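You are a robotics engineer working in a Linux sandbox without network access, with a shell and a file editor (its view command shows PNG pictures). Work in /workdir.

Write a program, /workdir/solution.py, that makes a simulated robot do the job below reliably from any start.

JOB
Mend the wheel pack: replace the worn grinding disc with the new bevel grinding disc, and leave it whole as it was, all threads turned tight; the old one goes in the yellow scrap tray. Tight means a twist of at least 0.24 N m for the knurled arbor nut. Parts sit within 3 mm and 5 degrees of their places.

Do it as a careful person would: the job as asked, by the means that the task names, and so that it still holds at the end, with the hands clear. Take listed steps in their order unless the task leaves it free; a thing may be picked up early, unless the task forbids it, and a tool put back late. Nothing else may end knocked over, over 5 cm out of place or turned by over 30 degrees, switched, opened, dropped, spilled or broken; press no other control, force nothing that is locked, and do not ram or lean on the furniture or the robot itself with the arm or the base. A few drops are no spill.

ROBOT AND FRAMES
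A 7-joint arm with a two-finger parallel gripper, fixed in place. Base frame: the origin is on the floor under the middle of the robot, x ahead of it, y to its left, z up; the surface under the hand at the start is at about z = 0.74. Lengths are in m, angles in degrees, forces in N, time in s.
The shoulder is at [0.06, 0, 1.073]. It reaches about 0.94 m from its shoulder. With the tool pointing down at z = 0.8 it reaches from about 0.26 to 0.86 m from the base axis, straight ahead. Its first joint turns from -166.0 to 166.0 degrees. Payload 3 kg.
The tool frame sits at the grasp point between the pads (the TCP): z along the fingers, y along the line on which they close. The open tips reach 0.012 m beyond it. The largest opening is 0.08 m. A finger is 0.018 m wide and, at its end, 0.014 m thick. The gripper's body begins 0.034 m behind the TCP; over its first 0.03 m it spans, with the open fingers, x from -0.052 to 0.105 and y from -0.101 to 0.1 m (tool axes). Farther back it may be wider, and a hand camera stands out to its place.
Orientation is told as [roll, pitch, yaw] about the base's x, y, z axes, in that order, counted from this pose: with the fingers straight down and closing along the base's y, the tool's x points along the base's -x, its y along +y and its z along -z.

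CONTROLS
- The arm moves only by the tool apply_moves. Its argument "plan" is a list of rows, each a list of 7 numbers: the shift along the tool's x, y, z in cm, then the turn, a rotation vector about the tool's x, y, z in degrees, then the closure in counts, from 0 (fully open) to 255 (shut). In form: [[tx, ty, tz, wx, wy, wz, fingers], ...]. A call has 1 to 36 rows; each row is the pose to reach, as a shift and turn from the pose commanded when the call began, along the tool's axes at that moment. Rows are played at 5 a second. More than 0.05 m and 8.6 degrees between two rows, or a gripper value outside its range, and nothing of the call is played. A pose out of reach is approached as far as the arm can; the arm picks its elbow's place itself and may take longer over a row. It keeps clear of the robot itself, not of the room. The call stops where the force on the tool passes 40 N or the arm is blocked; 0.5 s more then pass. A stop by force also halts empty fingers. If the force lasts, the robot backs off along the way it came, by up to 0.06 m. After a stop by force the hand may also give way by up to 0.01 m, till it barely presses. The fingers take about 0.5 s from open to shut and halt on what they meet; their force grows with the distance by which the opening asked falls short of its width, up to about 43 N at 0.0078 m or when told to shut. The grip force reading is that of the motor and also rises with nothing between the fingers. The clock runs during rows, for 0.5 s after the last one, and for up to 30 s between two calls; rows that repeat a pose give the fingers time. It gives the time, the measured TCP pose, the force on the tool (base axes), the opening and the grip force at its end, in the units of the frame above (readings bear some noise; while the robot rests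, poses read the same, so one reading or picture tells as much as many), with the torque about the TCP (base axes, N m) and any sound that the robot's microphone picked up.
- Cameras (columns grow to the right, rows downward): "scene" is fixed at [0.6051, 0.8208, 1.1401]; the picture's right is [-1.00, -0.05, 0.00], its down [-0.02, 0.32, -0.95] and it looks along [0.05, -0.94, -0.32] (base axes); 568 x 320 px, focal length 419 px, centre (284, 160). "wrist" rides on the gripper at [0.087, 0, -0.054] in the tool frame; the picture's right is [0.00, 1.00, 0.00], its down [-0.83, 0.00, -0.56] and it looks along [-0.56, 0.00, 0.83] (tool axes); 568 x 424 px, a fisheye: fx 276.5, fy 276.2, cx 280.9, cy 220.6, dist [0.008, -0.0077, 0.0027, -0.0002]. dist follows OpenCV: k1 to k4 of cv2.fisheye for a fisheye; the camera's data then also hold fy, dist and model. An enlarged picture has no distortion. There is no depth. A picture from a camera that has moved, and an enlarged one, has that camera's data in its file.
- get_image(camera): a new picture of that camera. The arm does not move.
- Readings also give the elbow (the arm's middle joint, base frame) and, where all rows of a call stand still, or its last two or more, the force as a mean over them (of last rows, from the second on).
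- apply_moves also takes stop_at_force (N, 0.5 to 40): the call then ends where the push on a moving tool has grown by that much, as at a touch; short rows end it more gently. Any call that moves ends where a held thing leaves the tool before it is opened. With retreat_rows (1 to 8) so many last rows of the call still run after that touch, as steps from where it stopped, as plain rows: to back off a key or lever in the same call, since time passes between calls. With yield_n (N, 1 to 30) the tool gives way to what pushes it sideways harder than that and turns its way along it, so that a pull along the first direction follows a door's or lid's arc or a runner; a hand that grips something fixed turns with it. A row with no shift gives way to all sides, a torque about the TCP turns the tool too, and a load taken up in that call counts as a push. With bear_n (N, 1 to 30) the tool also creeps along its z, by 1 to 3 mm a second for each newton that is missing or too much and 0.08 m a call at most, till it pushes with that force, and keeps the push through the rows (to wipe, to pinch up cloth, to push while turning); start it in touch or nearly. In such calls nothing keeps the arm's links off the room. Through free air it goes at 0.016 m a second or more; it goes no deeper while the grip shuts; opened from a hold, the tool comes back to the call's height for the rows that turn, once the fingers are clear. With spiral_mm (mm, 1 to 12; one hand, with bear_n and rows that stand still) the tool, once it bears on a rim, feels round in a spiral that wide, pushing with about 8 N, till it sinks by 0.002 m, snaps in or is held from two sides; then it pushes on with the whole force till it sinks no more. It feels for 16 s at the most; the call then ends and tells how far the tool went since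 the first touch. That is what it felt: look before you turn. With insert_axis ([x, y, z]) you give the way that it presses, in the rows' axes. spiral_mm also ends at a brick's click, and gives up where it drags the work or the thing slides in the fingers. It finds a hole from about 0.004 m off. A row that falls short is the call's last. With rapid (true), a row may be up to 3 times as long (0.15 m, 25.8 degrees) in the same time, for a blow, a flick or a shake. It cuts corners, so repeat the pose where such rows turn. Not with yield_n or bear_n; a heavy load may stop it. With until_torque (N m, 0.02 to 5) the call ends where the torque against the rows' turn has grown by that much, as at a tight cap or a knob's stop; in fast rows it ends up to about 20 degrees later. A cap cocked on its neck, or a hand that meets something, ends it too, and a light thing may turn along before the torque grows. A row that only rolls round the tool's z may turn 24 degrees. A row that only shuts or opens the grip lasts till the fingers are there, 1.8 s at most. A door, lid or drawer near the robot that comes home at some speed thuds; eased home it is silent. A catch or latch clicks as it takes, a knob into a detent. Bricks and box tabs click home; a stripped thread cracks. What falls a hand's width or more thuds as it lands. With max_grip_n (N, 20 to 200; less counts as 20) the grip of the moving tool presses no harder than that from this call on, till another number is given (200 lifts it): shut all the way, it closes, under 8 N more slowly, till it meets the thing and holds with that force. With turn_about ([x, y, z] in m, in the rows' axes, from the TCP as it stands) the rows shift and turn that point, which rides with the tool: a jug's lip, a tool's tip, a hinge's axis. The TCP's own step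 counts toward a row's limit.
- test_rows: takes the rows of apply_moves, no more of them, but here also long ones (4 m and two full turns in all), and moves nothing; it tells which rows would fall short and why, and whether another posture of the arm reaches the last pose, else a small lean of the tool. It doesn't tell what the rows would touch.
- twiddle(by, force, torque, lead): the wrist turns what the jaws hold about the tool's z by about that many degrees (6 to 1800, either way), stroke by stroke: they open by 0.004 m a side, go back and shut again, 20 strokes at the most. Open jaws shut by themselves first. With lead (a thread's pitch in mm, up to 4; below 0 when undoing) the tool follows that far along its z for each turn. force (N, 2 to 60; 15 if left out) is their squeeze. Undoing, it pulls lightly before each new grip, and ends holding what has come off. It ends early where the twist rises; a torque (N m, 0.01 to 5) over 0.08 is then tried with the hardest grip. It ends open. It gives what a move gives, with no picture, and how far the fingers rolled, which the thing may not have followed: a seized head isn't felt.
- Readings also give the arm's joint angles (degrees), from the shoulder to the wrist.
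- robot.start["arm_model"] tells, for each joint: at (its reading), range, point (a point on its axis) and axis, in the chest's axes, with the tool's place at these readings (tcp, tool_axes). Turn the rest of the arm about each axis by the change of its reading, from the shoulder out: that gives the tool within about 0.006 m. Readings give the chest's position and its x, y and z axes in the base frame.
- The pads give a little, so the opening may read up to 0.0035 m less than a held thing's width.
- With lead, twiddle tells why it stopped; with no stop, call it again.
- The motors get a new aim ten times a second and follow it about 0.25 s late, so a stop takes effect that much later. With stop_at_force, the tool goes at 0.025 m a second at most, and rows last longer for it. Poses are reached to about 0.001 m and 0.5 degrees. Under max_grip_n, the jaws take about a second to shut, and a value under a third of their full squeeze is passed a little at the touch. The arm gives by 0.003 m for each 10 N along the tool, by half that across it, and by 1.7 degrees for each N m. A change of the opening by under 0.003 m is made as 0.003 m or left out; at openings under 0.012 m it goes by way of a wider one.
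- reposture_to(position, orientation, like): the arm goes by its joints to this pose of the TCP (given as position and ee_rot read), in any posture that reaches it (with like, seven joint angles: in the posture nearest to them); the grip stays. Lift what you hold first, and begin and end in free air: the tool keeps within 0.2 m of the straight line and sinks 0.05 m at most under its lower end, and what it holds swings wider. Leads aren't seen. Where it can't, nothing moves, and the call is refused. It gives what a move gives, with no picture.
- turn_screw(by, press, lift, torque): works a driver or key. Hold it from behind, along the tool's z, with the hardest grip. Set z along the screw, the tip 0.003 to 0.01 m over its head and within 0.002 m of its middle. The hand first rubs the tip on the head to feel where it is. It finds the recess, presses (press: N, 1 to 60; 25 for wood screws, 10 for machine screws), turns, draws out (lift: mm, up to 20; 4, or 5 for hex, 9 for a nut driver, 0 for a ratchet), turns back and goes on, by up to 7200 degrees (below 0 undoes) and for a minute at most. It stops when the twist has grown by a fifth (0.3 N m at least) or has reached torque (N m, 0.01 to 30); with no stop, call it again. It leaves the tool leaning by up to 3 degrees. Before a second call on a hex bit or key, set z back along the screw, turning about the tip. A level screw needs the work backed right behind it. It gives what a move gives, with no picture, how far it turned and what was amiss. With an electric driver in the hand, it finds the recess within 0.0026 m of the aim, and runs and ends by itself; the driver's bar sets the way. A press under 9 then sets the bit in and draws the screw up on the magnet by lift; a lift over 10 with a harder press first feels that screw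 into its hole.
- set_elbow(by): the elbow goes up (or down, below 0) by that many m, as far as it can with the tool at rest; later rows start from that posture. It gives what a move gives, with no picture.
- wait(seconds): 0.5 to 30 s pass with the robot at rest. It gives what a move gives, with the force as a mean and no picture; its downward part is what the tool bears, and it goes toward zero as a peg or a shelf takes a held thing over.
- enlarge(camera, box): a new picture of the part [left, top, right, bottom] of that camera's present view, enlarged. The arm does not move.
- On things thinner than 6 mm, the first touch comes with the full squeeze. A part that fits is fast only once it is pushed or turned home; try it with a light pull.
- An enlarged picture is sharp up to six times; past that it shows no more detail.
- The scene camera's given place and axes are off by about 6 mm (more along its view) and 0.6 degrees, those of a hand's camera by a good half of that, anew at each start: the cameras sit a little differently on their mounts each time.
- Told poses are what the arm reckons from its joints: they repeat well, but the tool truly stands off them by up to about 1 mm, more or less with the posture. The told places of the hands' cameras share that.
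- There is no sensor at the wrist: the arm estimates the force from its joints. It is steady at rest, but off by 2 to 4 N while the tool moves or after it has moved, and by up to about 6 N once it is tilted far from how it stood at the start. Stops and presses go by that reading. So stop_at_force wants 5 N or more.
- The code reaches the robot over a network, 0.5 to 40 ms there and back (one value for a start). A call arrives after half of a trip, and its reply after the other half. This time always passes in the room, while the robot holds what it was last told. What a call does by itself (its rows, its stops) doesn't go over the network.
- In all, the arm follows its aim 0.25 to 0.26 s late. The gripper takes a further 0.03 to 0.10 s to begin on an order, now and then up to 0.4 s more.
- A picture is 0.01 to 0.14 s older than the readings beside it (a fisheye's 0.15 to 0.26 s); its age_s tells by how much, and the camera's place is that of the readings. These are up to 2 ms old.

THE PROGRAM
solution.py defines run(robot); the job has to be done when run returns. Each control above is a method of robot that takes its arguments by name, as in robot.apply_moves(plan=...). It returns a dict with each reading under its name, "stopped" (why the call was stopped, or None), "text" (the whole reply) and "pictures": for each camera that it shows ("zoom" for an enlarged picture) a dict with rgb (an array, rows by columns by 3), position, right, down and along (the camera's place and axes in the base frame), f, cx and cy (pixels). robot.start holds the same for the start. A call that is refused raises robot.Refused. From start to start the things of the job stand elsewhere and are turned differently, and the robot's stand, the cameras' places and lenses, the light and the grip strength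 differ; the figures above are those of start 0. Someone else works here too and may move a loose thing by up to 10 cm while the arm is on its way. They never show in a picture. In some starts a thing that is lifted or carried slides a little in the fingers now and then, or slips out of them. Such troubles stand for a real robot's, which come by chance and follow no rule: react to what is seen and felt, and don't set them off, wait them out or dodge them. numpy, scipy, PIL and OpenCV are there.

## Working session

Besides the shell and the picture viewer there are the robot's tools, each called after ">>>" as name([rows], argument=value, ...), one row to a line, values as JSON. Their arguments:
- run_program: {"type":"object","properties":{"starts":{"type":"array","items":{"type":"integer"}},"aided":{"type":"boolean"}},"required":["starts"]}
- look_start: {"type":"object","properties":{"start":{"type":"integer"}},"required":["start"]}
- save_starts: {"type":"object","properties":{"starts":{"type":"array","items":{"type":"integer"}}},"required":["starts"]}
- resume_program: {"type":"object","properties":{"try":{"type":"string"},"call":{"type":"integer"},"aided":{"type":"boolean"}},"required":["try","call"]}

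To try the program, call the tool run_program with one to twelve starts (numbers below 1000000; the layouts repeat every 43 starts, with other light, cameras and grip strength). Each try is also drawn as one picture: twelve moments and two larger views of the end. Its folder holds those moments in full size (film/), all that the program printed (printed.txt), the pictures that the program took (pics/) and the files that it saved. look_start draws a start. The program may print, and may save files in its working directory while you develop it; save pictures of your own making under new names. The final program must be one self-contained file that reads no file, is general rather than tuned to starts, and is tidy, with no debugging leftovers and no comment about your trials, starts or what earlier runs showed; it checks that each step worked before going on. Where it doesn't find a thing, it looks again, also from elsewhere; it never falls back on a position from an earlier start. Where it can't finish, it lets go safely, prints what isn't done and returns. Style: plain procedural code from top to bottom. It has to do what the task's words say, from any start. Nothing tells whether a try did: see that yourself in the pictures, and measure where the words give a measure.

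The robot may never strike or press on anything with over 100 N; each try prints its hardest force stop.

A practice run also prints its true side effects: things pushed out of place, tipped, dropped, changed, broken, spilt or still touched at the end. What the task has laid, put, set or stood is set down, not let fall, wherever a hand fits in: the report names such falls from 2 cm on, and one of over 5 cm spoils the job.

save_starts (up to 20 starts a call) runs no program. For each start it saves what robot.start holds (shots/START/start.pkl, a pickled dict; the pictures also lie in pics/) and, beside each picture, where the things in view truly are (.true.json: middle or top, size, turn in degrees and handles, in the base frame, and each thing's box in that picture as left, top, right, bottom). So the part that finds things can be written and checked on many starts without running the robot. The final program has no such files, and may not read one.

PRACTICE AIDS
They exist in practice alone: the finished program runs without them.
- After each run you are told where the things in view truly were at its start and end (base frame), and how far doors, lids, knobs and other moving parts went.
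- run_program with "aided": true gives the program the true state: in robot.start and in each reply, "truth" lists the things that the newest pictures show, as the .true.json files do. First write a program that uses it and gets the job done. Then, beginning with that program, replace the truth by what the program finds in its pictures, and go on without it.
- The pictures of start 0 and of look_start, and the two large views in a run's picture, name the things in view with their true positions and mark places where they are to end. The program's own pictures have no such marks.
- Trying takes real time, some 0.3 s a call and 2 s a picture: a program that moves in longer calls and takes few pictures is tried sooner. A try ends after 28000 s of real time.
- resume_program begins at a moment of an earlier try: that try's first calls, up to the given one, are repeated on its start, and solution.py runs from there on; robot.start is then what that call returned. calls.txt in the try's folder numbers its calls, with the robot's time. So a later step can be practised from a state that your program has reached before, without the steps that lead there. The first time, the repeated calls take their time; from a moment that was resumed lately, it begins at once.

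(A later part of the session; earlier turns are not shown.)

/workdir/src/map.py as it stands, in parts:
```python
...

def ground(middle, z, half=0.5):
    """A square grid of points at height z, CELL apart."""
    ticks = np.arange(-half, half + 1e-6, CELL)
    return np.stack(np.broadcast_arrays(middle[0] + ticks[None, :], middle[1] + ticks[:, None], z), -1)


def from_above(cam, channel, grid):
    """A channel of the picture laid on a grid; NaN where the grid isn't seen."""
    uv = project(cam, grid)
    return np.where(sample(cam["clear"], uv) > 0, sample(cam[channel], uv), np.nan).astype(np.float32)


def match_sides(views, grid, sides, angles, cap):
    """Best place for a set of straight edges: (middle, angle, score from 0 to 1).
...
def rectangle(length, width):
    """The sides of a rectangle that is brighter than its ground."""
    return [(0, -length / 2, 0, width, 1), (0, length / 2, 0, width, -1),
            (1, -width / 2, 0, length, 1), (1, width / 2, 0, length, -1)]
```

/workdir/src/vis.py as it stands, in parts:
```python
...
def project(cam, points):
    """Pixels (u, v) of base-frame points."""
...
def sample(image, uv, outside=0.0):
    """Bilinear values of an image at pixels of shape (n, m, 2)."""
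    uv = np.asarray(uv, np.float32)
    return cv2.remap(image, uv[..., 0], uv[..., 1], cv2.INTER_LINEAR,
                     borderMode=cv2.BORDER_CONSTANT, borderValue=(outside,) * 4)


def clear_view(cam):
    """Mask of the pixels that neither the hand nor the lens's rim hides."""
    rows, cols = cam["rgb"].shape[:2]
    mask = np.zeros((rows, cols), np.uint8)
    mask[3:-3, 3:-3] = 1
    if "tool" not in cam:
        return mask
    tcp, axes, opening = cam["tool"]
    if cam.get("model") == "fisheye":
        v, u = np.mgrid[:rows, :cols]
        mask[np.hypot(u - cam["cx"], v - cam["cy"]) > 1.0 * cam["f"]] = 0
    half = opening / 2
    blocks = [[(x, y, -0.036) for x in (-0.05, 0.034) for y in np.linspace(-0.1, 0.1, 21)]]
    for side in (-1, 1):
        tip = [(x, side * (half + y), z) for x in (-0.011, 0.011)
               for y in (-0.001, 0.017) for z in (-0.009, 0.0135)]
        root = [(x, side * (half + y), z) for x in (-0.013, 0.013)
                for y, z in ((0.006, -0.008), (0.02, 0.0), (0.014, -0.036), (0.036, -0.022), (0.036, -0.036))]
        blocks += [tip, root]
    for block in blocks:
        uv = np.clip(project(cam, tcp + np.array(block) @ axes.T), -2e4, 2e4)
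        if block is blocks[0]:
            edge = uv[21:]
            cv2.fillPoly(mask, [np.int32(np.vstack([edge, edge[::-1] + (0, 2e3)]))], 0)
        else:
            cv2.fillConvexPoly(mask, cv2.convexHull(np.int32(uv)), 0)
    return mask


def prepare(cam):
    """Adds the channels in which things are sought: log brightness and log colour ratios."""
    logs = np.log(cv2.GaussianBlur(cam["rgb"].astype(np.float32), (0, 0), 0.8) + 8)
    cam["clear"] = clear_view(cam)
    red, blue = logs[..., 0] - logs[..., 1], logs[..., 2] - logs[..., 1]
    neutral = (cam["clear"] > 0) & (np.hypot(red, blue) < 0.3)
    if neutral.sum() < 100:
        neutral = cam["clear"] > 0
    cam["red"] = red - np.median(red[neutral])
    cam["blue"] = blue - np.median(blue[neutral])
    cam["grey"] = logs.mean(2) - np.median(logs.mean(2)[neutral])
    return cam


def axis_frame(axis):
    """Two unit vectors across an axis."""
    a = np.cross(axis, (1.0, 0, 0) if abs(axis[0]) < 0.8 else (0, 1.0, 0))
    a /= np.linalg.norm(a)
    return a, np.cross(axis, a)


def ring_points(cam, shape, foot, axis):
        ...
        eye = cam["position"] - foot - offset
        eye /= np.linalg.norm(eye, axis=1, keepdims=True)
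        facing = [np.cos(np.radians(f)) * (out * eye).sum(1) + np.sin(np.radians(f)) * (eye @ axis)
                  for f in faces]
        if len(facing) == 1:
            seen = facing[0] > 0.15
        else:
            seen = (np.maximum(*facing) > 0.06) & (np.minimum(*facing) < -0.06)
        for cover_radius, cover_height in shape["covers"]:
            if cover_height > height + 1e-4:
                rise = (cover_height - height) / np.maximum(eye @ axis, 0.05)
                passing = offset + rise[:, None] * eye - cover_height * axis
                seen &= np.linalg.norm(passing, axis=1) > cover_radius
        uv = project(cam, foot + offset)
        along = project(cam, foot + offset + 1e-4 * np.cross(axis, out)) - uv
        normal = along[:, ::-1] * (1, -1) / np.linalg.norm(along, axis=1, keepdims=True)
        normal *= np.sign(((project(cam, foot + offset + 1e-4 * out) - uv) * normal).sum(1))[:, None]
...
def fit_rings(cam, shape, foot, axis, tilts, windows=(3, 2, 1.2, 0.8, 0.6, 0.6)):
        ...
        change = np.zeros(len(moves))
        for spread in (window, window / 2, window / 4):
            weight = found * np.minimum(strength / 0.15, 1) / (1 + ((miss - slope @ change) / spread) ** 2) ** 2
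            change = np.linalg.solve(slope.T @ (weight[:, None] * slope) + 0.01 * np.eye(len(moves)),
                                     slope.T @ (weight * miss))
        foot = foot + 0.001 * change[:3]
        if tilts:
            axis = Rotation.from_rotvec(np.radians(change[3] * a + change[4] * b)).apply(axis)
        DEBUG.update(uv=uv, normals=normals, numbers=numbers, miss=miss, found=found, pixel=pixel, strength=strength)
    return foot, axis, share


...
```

View /workdir/v/a.png

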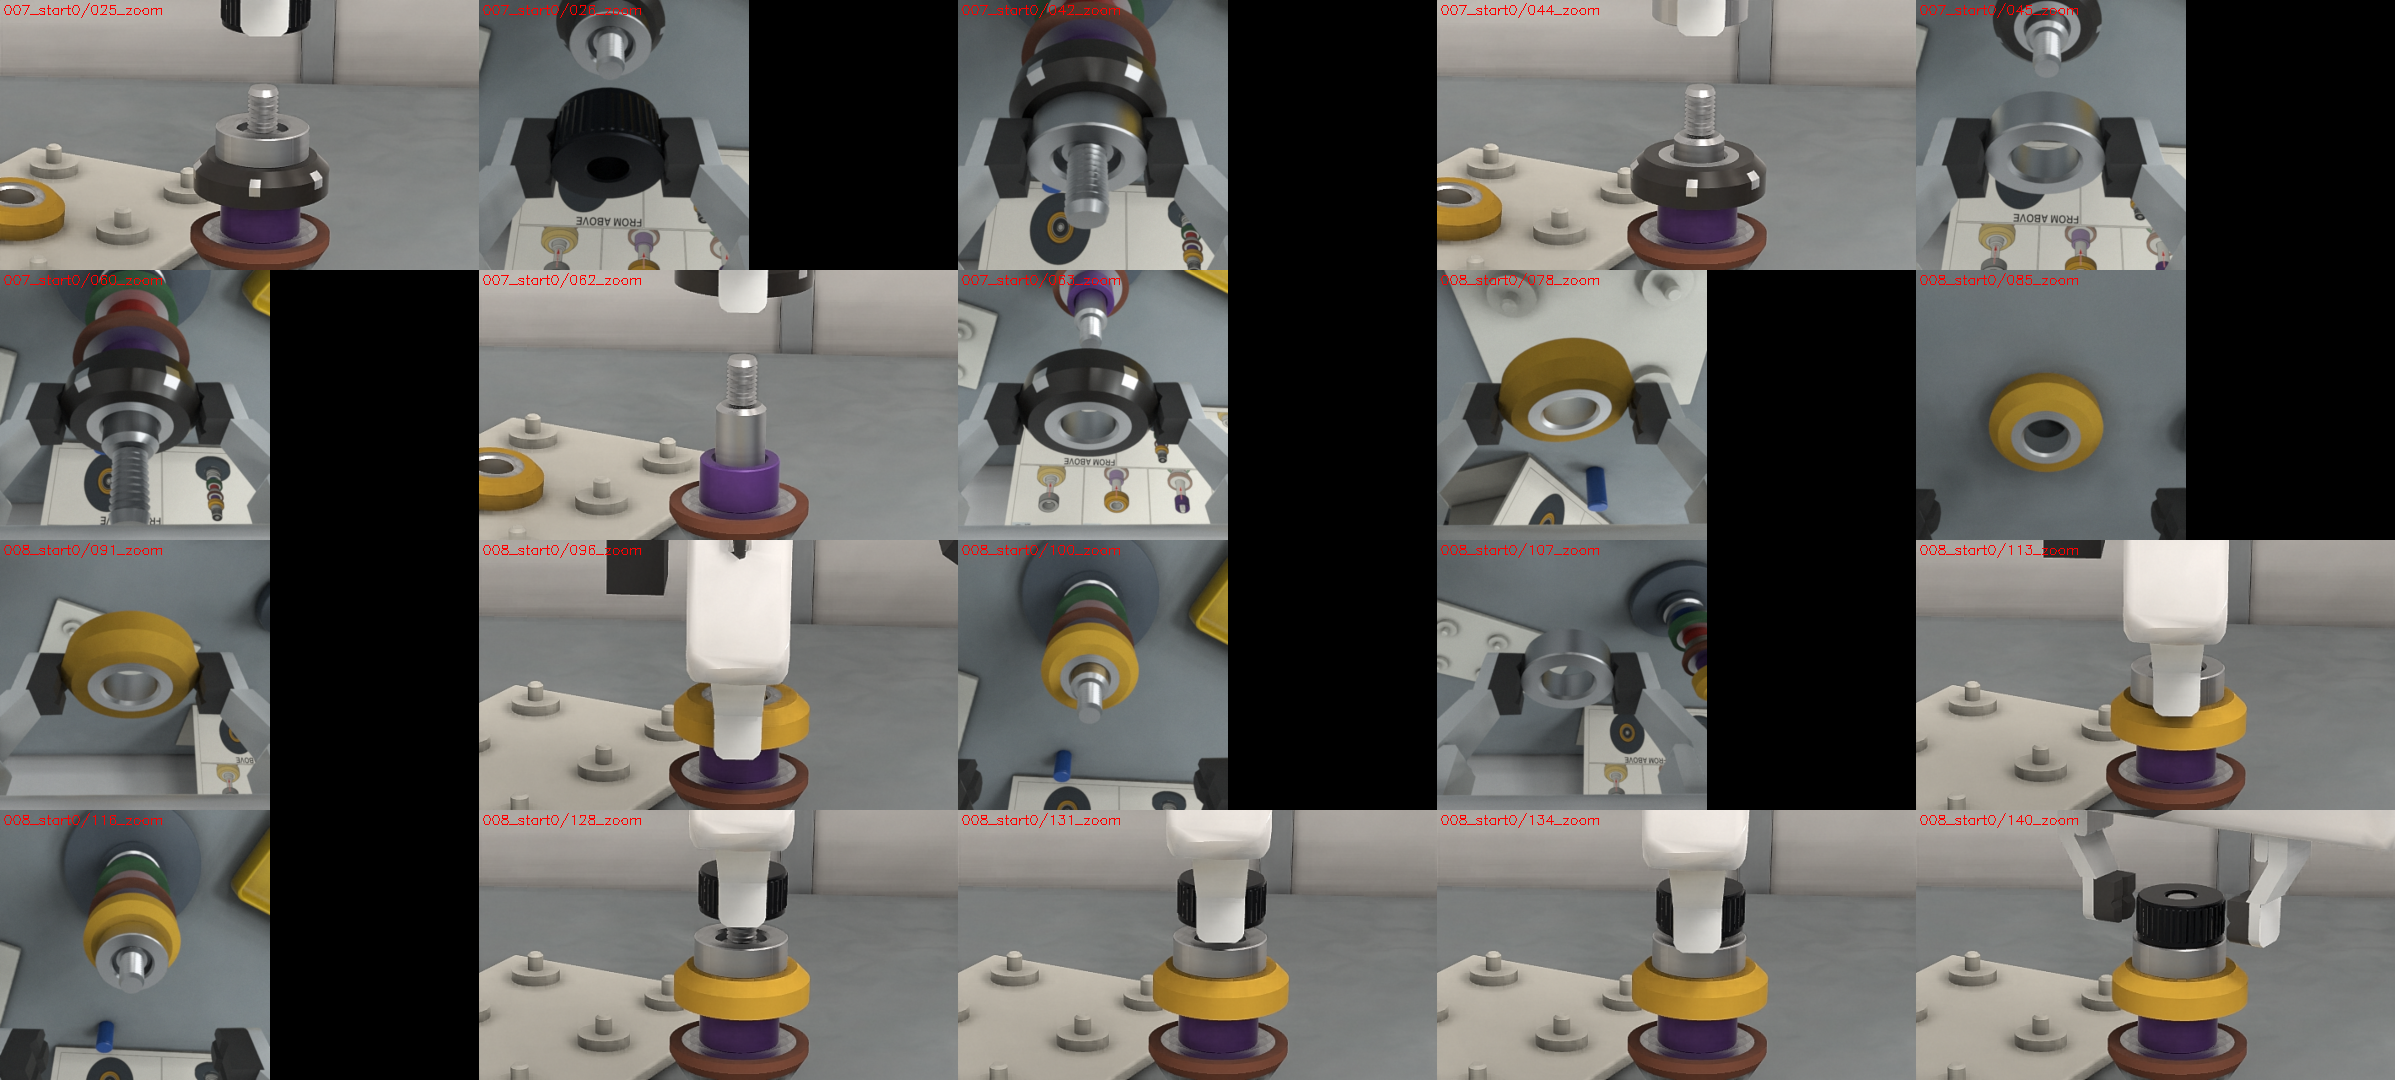

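```bash
cd /workdir && cat > src/a_head.py <<'E'
"""Mends the wheel pack: nut and flange off, worn disc into the scrap tray, new disc on, flange and nut back."""

import cv2
import numpy as np
from scipy import ndimage, optimize
from scipy.spatial.transform import Rotation

TABLE = 0.74
TRAY_FLOOR = TABLE + 0.004
STUD_TOP = TABLE + 0.164
CRUISE = STUD_TOP + 0.041       # TCP height at which a held part clears the wheel pack
PITCH = 1.75                    # of the stud's thread, in mm
TIGHT = 0.24                    # N m
SHOULDER = np.array([0.06, 0.0, 1.073])
STRETCH = 0.714                 # farthest distance of the wrist from the shoulder
UP = np.array([0.0, 0.0, 1.0])
DOWNWARD = np.diag([-1.0, 1.0, -1.0])
CELL = 0.002                    # grid of the views from above
SHUT = 255

# A round part is seen by its circular edges. A ring is (radius, height over the part's foot, slopes of
# the normals of the faces that meet there, picture channel, sign of its outward step or 0 for either).
# "tint" is (radius, height, channel, least, most) of its upper face, "width" the opening that holds it,
# "hold" the TCP's height over its foot, and "seat" the height of its foot in the pack.
NUT = dict(name="arbor nut", radius=0.017, height=0.017, width=0.0326, hold=0.0145, seat=TABLE + 0.148,
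           tint=(0.012, 0.017, "grey", -9, -0.9),
           rings=[(0.0168, 0.0168, (0, 90), "grey", 1), (0.0172, 0, (-90, 0), "grey", 1),
                  (0.0063, 0.017, (90,), "grey", 1)])
FLANGE = dict(name="clamp flange", radius=0.0185, height=0.012, width=0.0355, hold=0.0135, seat=TABLE + 0.136,
              tint=(0.015, 0.012, "grey", -0.9, 9),
              rings=[(0.0185, 0, (-90, 0), "grey", 0), (0.0183, 0.0118, (0, 90), "grey", 0),
                     (0.018, 0.012, (0,), "grey", 0), (0.0114, 0.012, (90,), "grey", 0)])
WORN = dict(name="worn disc", radius=0.027, height=0.014, width=0.0525, hold=0.0115, seat=TABLE + 0.122,
            tint=(0.019, 0.014, "grey", -9, -0.5),
            rings=[(0.027, 0, (-90, 0), "grey", 0), (0.027, 0.0086, (0, 46), "grey", 0),
                   (0.0213, 0.014, (46, 90), "grey", 0), (0.0161, 0.014, (90,), "grey", -1)])
NEW = dict(name="new disc", radius=0.027, height=0.014, width=0.0525, hold=0.0135, seat=TABLE + 0.122,
           tint=(0.021, 0.014, "blue", -9, -0.4),
           rings=[(0.027, 0, (-90, 0), "blue", 1), (0.027, 0.0086, (0, 46), "blue", 1),
                  (0.0213, 0.014, (46, 90), "blue", 1), (0.0161, 0.014, (90,), "blue", -1)])
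NUT_HOME = dict(NUT, rings=[(0.0168, 0.0166, (0, 90), "grey", 1), (0.0179, 0, (-90, 0), "grey", 1),
                            (0.00514, 0.016, (90,), "grey", -1)])
SPACER = dict(name="purple spacer", radius=0.028, height=0.018, seat=TABLE + 0.104,
              tint=(0.014, 0.018, "blue", 0.15, 9), covers=[(0.017, h) for h in (0.004, 0.009, 0.018)],
              rings=[(0.028, 0, (0, 90), "red", -1), (0.028, -0.002, (-35, 0), "red", -1),
                     (0.022, 0, (90,), "red", 1), (0.016, 0.018, (0, 90), "blue", -1)])

state = {}


class Setback(Exception):
    """A step did not work; it may be tried again."""


E
cat > src/b_move.py <<'E'
# ---------------------------------------------------------------- moving

def unit(vector):
    return vector / np.linalg.norm(vector)


def angle_between(a, b):
    return np.degrees(np.arccos(np.clip(a @ b, -1, 1)))


def swing(a, b):
    """The shortest rotation that takes the unit vector a to b."""
    across = np.cross(a, b)
    return Rotation.from_rotvec(across / (np.linalg.norm(across) + 1e-12) * np.radians(angle_between(a, b))).as_matrix()


def turned(axis, degrees):
    return Rotation.from_euler(axis, degrees, degrees=True).as_matrix()


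def azimuth(point):
    return np.degrees(np.arctan2(point[1], point[0] - SHOULDER[0]))


def distance_out(point):
    return np.hypot(point[1], point[0] - SHOULDER[0])


def polar(distance, degrees, z):
    return np.array([SHOULDER[0] + distance * np.cos(np.radians(degrees)), distance * np.sin(np.radians(degrees)), z])


def at_height(point, z):
    return np.array([point[0], point[1], z])


def tool_axes(yaw, pointing=-UP):
    return swing(-UP, pointing) @ turned("z", yaw) @ DOWNWARD


def yaw_of(position, axes):
    """The tool's yaw, counted so that it never jumps within the last joint's range."""
    spin = tool_axes(0, axes[:, 2]).T @ axes
    middle = azimuth(position) + 45
    return middle + (-np.degrees(np.arctan2(spin[1, 0], spin[0, 0])) - middle + 180) % 360 - 180


def note(reply):
    """Keeps the readings of a reply."""
    state["tcp"] = np.array(reply["position"])
    state["axes"] = Rotation.from_euler("xyz", reply["ee_rot"], degrees=True).as_matrix() @ DOWNWARD
    state["opening"] = reply["opening"]
    state["twist"] = reply["ft_torque"][2]
    return reply


def check_hold():
    """Raises if the part that should be in the fingers has left them."""
    part = state["held"]
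    if part and state["opening"] < part["width"] - 0.008:
        state["held"] = None
        state["places"][part["name"]] = at_height(state["tcp"], TABLE)
        raise Setback(f"the {part['name']} slipped out of the fingers")


def move(position, axes, step=0.04, force=None):
    """Goes straight to a pose. With a force, it ends at a touch and tells whether there was one."""
    start, first = state["tcp"], state["axes"]
    yaw = yaw_of(start, first)
    spin = yaw_of(position, axes) - yaw
    turn = abs(spin) + angle_between(first[:, 2], axes[:, 2])
    count = int(max(np.linalg.norm(position - start) / step, turn / 7.5)) + 1
    options = {"stop_at_force": force} if force else {}
    for done in range(0, count, 22):
        plan = []
        for share in np.arange(done + 1, min(done + 22, count) + 1) / count:
            pose = tool_axes(yaw + share * spin, unit(first[:, 2] + share * (axes[:, 2] - first[:, 2])))
            shift = (start + share * (position - start) - state["tcp"]) @ state["axes"]
            roll = Rotation.from_matrix(state["axes"].T @ pose).as_rotvec(degrees=True)
            plan.append([*(100 * shift).tolist(), *roll.tolist(), state["grip"]])
        stopped = note(state["robot"].apply_moves(plan=plan, **options))["stopped"]
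        check_hold()
        if stopped and force:
            return True
        if stopped:
            raise Setback(f"a move was cut short ({stopped})")
    return False


def move_exactly(position, axes):
    """Goes to a pose and takes out what the first move left of the error."""
    move(position, axes, 0.02)
    for _ in range(2):
        if np.linalg.norm(state["tcp"] - position) > 0.0003 or angle_between(state["axes"][:, 2], axes[:, 2]) > 0.3:
            move(position, axes)


def travel(position, axes):
    """Goes to a pose by way of the free air above the things on the table."""
    if state["tcp"][2] < CRUISE - 0.005:
        move(at_height(state["tcp"], CRUISE), state["axes"], 0.03)
    move(at_height(position, max(position[2], CRUISE)), axes)
    if position[2] < CRUISE:
        move(position, axes, 0.03)


def set_opening(opening):
    state["grip"] = int(np.clip(SHUT * (1 - opening / 0.08), 0, SHUT))
    note(state["robot"].apply_moves(plan=[[0, 0, 0, 0, 0, 0, state["grip"]]]))


E
python - <<'E'
s=open('/workdir/src/vis.py').read()
s=s.replace("        DEBUG.update(uv=uv, normals=normals, numbers=numbers, miss=miss, found=found, pixel=pixel, strength=strength)\n","")
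s=s.replace('''        blocks += [tip, root]
''','''        blocks += [tip, root]
    if cam.get("load"):
        turn = np.linspace(0, 2 * np.pi, 24)
        blocks.append([(cam["load"] * np.cos(t), cam["load"] * np.sin(t), z) for t in turn for z in (-0.005, 0.016)])
''').replace("neither the hand nor the lens's rim hides","neither the hand, its load nor the lens's rim hides")
a=s.index('def prepare'); b=s.index('def axis_frame')
s=s[:a]+'''def prepare(cam, tone=None):
    """Adds the channels in which things are sought: log brightness and log colour ratios.

    They count from the given tone, or else from that of the picture's grey areas.
    """
    logs = np.log(cv2.GaussianBlur(cam["rgb"].astype(np.float32), (0, 0), 0.8) + 8)
    channels = np.stack([logs.mean(2), logs[..., 0] - logs[..., 1], logs[..., 2] - logs[..., 1]])
    cam["clear"] = clear_view(cam)
    if tone is None:
        tone = np.median(channels[:, (cam["clear"] > 0) & (np.hypot(*channels[1:]) < 0.4)], 1)
    cam["tone"] = tone
    cam["grey"], cam["red"], cam["blue"] = channels - tone[:, None, None]
    return cam


'''+s[b:]
s=s.replace('in shape["covers"]:','in shape.get("covers", ()):')
s+='''

def has_tint(cam, part, foot, axis):
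    """Whether the upper face of a part at this pose has the part's colour."""
    radius, height, channel, least, most = part["tint"]
    turn = np.linspace(0, 2 * np.pi, 40)[:, None]
    a, b = axis_frame(axis)
    uv = project(cam, foot + height * axis + radius * (np.cos(turn) * a + np.sin(turn) * b))[None]
    values = sample(cam[channel], uv)[sample(cam["clear"], uv) > 0]
    return len(values) > 5 and least < np.median(values) < most


def remounted(cam, error):
    """A wrist camera's data with the error of its mount (mm and degrees, in the tool's axes) taken out."""
    axes = cam["tool"][1]
    turn = Rotation.from_rotvec(axes @ error[3:6], degrees=True).as_matrix()
    return dict(cam, position=cam["position"] + axes @ error[:3] / 1000,
                **{name: turn @ cam[name] for name in ("right", "down", "along")})


def wrist_picture(reply, name, masked):
    note(reply)
    check_hold()
    cam = dict(reply["pictures"][name], tool=(state["tcp"], state["axes"], state["opening"]))
    if masked and state["held"]:
        cam["load"] = state["held"]["radius"] + 0.003
    return remounted(cam, state["mount error"])


def wide_view():
    """A whole picture of the wrist camera."""
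    state["robot"].wait(seconds=0.5)
    state["wide"] = prepare(wrist_picture(state["robot"].get_image(camera="wrist"), "wrist", True))
    return state["wide"]


def close_view(point, radius, masked=True):
    """An enlarged picture of the wrist camera round a point."""
    note(state["robot"].wait(seconds=0.5))
    wide = state["wide"]
    as_then = wide["tool"][0] + wide["tool"][1] @ ((point - state["tcp"]) @ state["axes"])
    half = int(np.clip(wide["f"] * radius / np.linalg.norm(as_then - wide["position"]), 36, 150))
    u, v = np.clip(project(wide, as_then), half, np.array(wide["rgb"].shape[1::-1]) - half).astype(int).tolist()
    reply = state["robot"].enlarge(camera="wrist", box=[u - half, v - half, u + half, v + half])
    return prepare(wrist_picture(reply, "zoom", masked), wide["tone"])


'''
open('/workdir/src/c_vis.py','w').write(s)
s=open('/workdir/src/map.py').read()
s=s.replace("def ground(middle, z, half=0.5):","def ground(middle, z, half):")
s+='''

def steepness(view):
    """How much a view from above changes over a few cells."""
    smooth = cv2.GaussianBlur(view, (0, 0), 1.0)
    return np.hypot(*[np.roll(smooth, -2, axis) - np.roll(smooth, 2, axis) for axis in (0, 1)])


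def ring_mean(view, inner, outer):
    """Mean of a view from above over a ring round each cell."""
    ticks = np.arange(-int(outer / CELL), int(outer / CELL) + 1) * CELL
    distance = np.hypot(ticks[:, None], ticks[None, :])
    ring = np.float32((distance >= inner) & (distance <= outer))
    return cv2.filter2D(np.float32(view), -1, ring / ring.sum())


def arbor_in(cam):
    """Where a picture shows the pack's green and brown discs above its dark base, or None."""
    grid = ground((0.4, 0.1), TABLE, 0.8)[::2, ::2]
    toward = np.arctan2(cam["position"][1] - grid[..., 1], cam["position"][0] - grid[..., 0])
    votes = 1.0
    for radius, height, likeness in ((0.028, 0.064, -cam["red"] / 0.25), (0.027, 0.101, cam["red"] / 0.3),
                                     (0.028, 0.064, -cam["grey"] / 0.5), (0.052, 0.015, -cam["grey"] / 0.3)):
        likeness = np.float32(np.clip(likeness, 0, 1) * cam["clear"])
        rims = [grid + np.stack(np.broadcast_arrays(radius * np.cos(toward + turn), radius * np.sin(toward + turn),
                                                    height), -1) for turn in (-0.7, 0, 0.7)]
        votes = votes * np.mean([sample(likeness, project(cam, rim)) for rim in rims], 0)
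    return grid[votes > 0.9 * votes.max()].mean(0) if votes.max() > 0.3 else None


def likely_spots(cams, part, around, half):
    """The places on the table, best first, where the pictures show a lone thing of the part's size and tint."""
    grid = ground(around, TABLE + 0.014, half)
    radius, _, channel, least, most = part["tint"]
    score = 0
    for cam in cams:
        tint = from_above(cam, channel, grid)
        busy = np.nan_to_num(steepness(from_above(cam, "grey", grid)) + steepness(from_above(cam, "blue", grid)))
        busy = np.clip(busy / 0.3 - 0.15, 0, 1)
        lone = ring_mean(busy, 0, part["radius"]) - ring_mean(busy, part["radius"] + 0.014, part["radius"] + 0.026)
        score = np.maximum(score, lone * ring_mean((tint > least) & (tint < most), radius - 0.003, radius + 0.003))
    peaks = (score == ndimage.maximum_filter(score, 21)) & (score > 0.12)
    rank = score[peaks] - 0.6 * np.linalg.norm(grid[peaks][:, :2] - around[:2], axis=1)
    return [at_height(spot, TABLE + 0.002) for spot in grid[peaks][np.argsort(-rank)]]


def bare_spots(cam):
    """Places of bare table near the arbor, each with a cost: lowest for wide room on the robot's side."""
    arbor = state["arbor"]
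    grid = ground(arbor, TABLE, 0.34)
    grey, red, blue = (from_above(cam, channel, grid) for channel in ("grey", "red", "blue"))
    plain = (steepness(grey) < 0.07) & (np.hypot(red, blue) < 0.15)
    areas, _ = ndimage.label(plain)
    away = np.linalg.norm(grid - arbor, axis=2)
    beside = areas[plain & (away < 0.13)]
    if len(beside) == 0:
        return []
    room = ndimage.distance_transform_edt(np.pad(areas == np.bincount(beside).argmax(), 1))[1:-1, 1:-1] * CELL
    wish = polar(max(distance_out(arbor) - 0.17, 0.36), azimuth(arbor), TABLE)
    cost = 10 * np.linalg.norm(grid - wish, axis=2) + 100 * np.maximum(0.065 - room, 0)
    out = distance_out(np.moveaxis(grid, 2, 0))
    good = (room > 0.04) & (away > 0.15) & (out > 0.33) & (out < 0.76)
    good[np.arange(len(grid)) % 5 > 0] = good[:, np.arange(len(grid)) % 5 > 0] = False
    return sorted(zip(cost[good], grid[good]), key=lambda spot: spot[0])[:12]


'''
open('/workdir/src/d_map.py','w').write(s)
E
cat > src/e_plan.py <<'E'
# ---------------------------------------------------------------- what is in the hand's way

def post(middle, radius, low, high):
    """Points on an upright cylinder."""
    rims = [(radius, z) for z in np.arange(high, low, -0.005)] + [(r, high) for r in np.arange(0, radius, 0.004)]
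    return np.array([(middle[0] + r * np.cos(t), middle[1] + r * np.sin(t), z)
                     for r, z in rims for t in np.linspace(0, 2 * np.pi, int(1 + 1400 * r), endpoint=False)])


def sheet(corner, first, second, spacing):
    """Points on a parallelogram."""
    a, b = (np.linspace(0, 1, int(np.linalg.norm(side) / spacing) + 2) for side in (first, second))
    return (corner + a[:, None, None] * first + b[None, :, None] * second).reshape(-1, 3)


def map_board(cams, around, half):
    """Notes the peg board and its pegs, if the pictures show it."""
    grid = ground(around, TABLE + 0.008, half)
    middle, angle, score = match_sides([from_above(cam, "grey", grid) for cam in cams], grid,
                                       rectangle(0.232, 0.161), range(0, 180, 3), 0.25)
    if score > 0.55:
        along, across, _ = turned("z", angle).T
        top = at_height(middle, TABLE + 0.008)
        pegs = [top + x * along + y * across for x in (-0.078, 0, 0.078) for y in (-0.043, 0.043)]
        state["things"]["board"] = (sheet(top - 0.118 * along - 0.083 * across, 0.236 * along, 0.166 * across, 0.005), 0.001)
        state["things"]["collars"] = (np.vstack([post(peg, 0.015, top[2], TABLE + 0.014) for peg in pegs]), 0.005)
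        state["things"]["pegs"] = (np.vstack([post(peg, 0.005, top[2], TABLE + 0.024) for peg in pegs]), 0.007)


def map_tray(cams, around, half):
    """Notes the scrap tray, and tells whether the pictures show it."""
    grid = ground(around, TABLE + 0.028, half)
    views = [np.clip(-from_above(cam, "blue", grid), 0.1, 0.8) for cam in cams]
    middle, angle, score = match_sides(views, grid, rectangle(0.14, 0.12), range(0, 180, 4), 0.4)
    if len(cams) == 1:
        # A wall that is seen from outside widens the outline down to its foot.
        eye = (cams[0]["position"] - at_height(middle, TABLE)) @ turned("z", angle)
        sides = [(axis, offset - weight * max(-weight * eye[axis] - abs(offset), 0) * 0.028 / eye[2], 0, length, weight)
                 for axis, offset, _, length, weight in rectangle(0.14, 0.12)]
        middle, angle, score = match_sides(views, grid, sides, angle + np.arange(-4, 5, 2), 0.4)
    if score < 0.5:
        return False
    state["tray"] = (at_height(middle, TRAY_FLOOR), turned("z", angle))
    corners = at_height(middle, TABLE) + np.array([(-1, -1, 0), (1, -1, 0), (1, 1, 0), (-1, 1, 0)]) * (0.067, 0.057, 0) @ turned("z", angle).T
    walls = [sheet(corners[i - 1], corners[i] - corners[i - 1], 0.028 * UP, 0.005) for i in range(4)]
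    state["things"]["tray"] = (np.vstack(walls), 0.008)
    return True


def map_leaflet(cams):
    """Notes the sloping leaflet behind the arbor by its lower edge, and the blue cap that stands near it."""
    heading = azimuth(state["arbor"])
    grid = ground(polar(distance_out(state["arbor"]) + 0.2, heading, 0), TABLE + 0.005, 0.45)
    middle, angle, score = match_sides([from_above(cam, "grey", grid) for cam in cams], grid,
                                       [(0, 0, 0, 0.4, 1), (0, 0, 0.27, 0.1, -2), (0, 0, -0.27, 0.1, -2)],
                                       heading + np.arange(-44, 45, 2), 0.25)
    if score > 0.55:
        back, across, _ = turned("z", angle).T
        face = sheet(at_height(middle, TABLE) - 0.22 * across, 0.44 * across, 0.175 * back + 0.265 * UP, 0.012)
        state["things"]["leaflet"] = (face, 0.025)
    grid = ground(state["arbor"], TABLE + 0.025, 0.4)
    blue = np.mean([(from_above(cam, "blue", grid) > 0.3) & (from_above(cam, "red", grid) < -0.3) for cam in cams], 0)
    blue = ring_mean(blue, 0, 0.012)
    if blue.max() > 0.45:
        state["things"]["cap"] = (post(grid.reshape(-1, 3)[blue.argmax()], 0.014, TABLE, TABLE + 0.038), 0.015)


def hand_boxes(opening):
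    """Lowest and highest corners of the boxes that hold one half of the hand, in the tool's axes."""
    half = opening / 2
    return np.array([((-0.009, half, 0), (0.009, half + 0.015, 0.012)),
                     ((-0.01, half, -0.012), (0.01, half + 0.019, 0)),
                     ((-0.012, half, -0.034), (0.012, half + 0.032, -0.012)),
                     ((-0.052, 0, -0.13), (0.04, 0.104, -0.034)),
                     ((0.04, 0, -0.12), (0.125, 0.05, -0.042))])


def lowest_of_hand(axes, opening):
    """How far the hand reaches down below the TCP."""
    boxes = hand_boxes(opening)
    down = -axes[2]
    return np.max(np.max(boxes * (down[0], abs(down[1]), down[2]), 1).sum(1))


def wrist_of(tcp, axes):
    """The point of the tool's axis at the wrist, and the wrist's middle."""
    neck = tcp - 0.207 * axes[:, 2]
    out = neck - SHOULDER
    return neck, neck - 0.088 * unit(out - (out @ axes[:, 2]) * axes[:, 2])


def gap_to(points, tcp, axes, opening):
    """Least distance of the hand and the forearm from the points; below 0 where one lies inside."""
    local = (points - tcp) @ axes
    local[:, 1] = np.abs(local[:, 1])
    gaps = []
    for low, high in hand_boxes(opening):
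        outside = np.maximum(low - local, local - high)
        gaps.append(np.min(np.linalg.norm(np.maximum(outside, 0), axis=1) + np.minimum(outside.max(1), 0)))
    neck, wrist = wrist_of(tcp, axes)
    left = unit(np.cross(UP, wrist - SHOULDER))
    elbow = wrist + 0.3 * unit(SHOULDER + 0.13 * UP - wrist)
    for a, b, radius in ((tcp - 0.15 * axes[:, 2], neck, 0.055), (neck, wrist, 0.052),
                         (wrist, elbow, 0.052), (wrist + 0.035 * left, elbow + 0.035 * left, 0.045)):
        share = np.clip((points - a) @ (b - a) / ((b - a) @ (b - a)), 0, 1)
        gaps.append(np.linalg.norm(points - a - share[:, None] * (b - a), axis=1).min() - radius)
    return min(gaps)


def best_pose(choices, opening, part):
    """Of the choices (cost, TCP, axes), the cheapest once reach and room for the hand are counted in."""
    arbor = state["arbor"]
    things = list(state["things"].values())
    things.append((post(arbor, 0.062, TABLE, TABLE + 0.016), 0.001))
    things.append((np.vstack([post(arbor, 0.028, TABLE, FLANGE["seat"]), post(arbor, 0.018, FLANGE["seat"], STUD_TOP)]), 0.02))
    for other in (NUT, FLANGE, WORN, NEW):
        place = state["places"].get(other["name"])
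        if other is not part and place is not None and place[2] < TABLE + 0.04:
            things.append((post(place, other["radius"], place[2], place[2] + other["height"]), 0.01))
    best = (25.0, None, None)
    for cost, tcp, axes in sorted(choices, key=lambda choice: choice[0]):
        if cost >= best[0]:
            break
        stretch = np.linalg.norm(wrist_of(tcp, axes)[1] - SHOULDER)
        if stretch > STRETCH or tcp[2] - lowest_of_hand(axes, opening) < TABLE:
            continue
        cost += 80 * max(stretch - 0.7, 0)
        for points, wanted in things:
            near = points[np.linalg.norm(points - tcp, axis=1) < 0.16 + 2 * (points[:, 2] - TABLE)]
            if len(near) and cost < best[0]:
                gap = min(gap_to(near, tcp - back * axes[:, 2], axes, opening) for back in (0, 0.06))
                cost += 4 * np.clip(1 - gap / wanted, 0, 1) ** 2 + (6 - 2000 * gap if gap < 0 else 0)
        if cost < best[0]:
            best = (cost, tcp, axes)
    if best[1] is None:
        raise Setback(f"the hand has no room or reach at the {part['name']}'s place")
    return best[1:]


def hand_poses(place, pointing, leans):
    """The hand's turns about a direction and leans about its closing line: (cost, lean, axes)."""
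    return [(abs(spin) / 150 + (3 + abs(lean) / 8 if lean else 0), lean,
             tool_axes(azimuth(place) + spin, pointing) @ turned("y", lean))
            for spin in range(-100, 191, 10) for lean in leans]


def plan_grip(part, foot, axis):
    """TCP and axes for taking a loose part by its rim."""
    choices = []
    for cost, lean, axes in hand_poses(foot, -axis, range(-30, 31, 5)):
        cos, sin = np.cos(np.radians(lean)), abs(np.sin(np.radians(lean)))
        for shallow in (0, 0.0015, 0.003):
            height = max(part["hold"], 0.0135) + 0.012 * (cos - 1) + 0.009 * sin + shallow
            choices.append((cost + 1000 * shallow, foot + 0.005 * axis - axes[:, 2] * (height - 0.005) / cos, axes))
    return best_pose(choices, part["width"] + 0.013, part)


def plan_release(part, spots, leans):
    """TCP and axes for setting the held part down on one of the spots (cost, place)."""
    offset, axis = state["in hand"]
    choices = []
    for cost, lean, axes in hand_poses(spots[0][1], -UP, leans):
        axes = axes @ swing(axis, -UP)
        foot = axes @ offset
        depth = max(part["radius"] * abs(np.sin(np.radians(lean))) - foot[2], lowest_of_hand(axes, part["width"]))
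        choices += [(cost + more, spot + (-foot[0], -foot[1], depth + 0.001), axes) for more, spot in spots]
    return best_pose(choices, part["width"] + 0.009, part)


E
```

```text
(no output)
```

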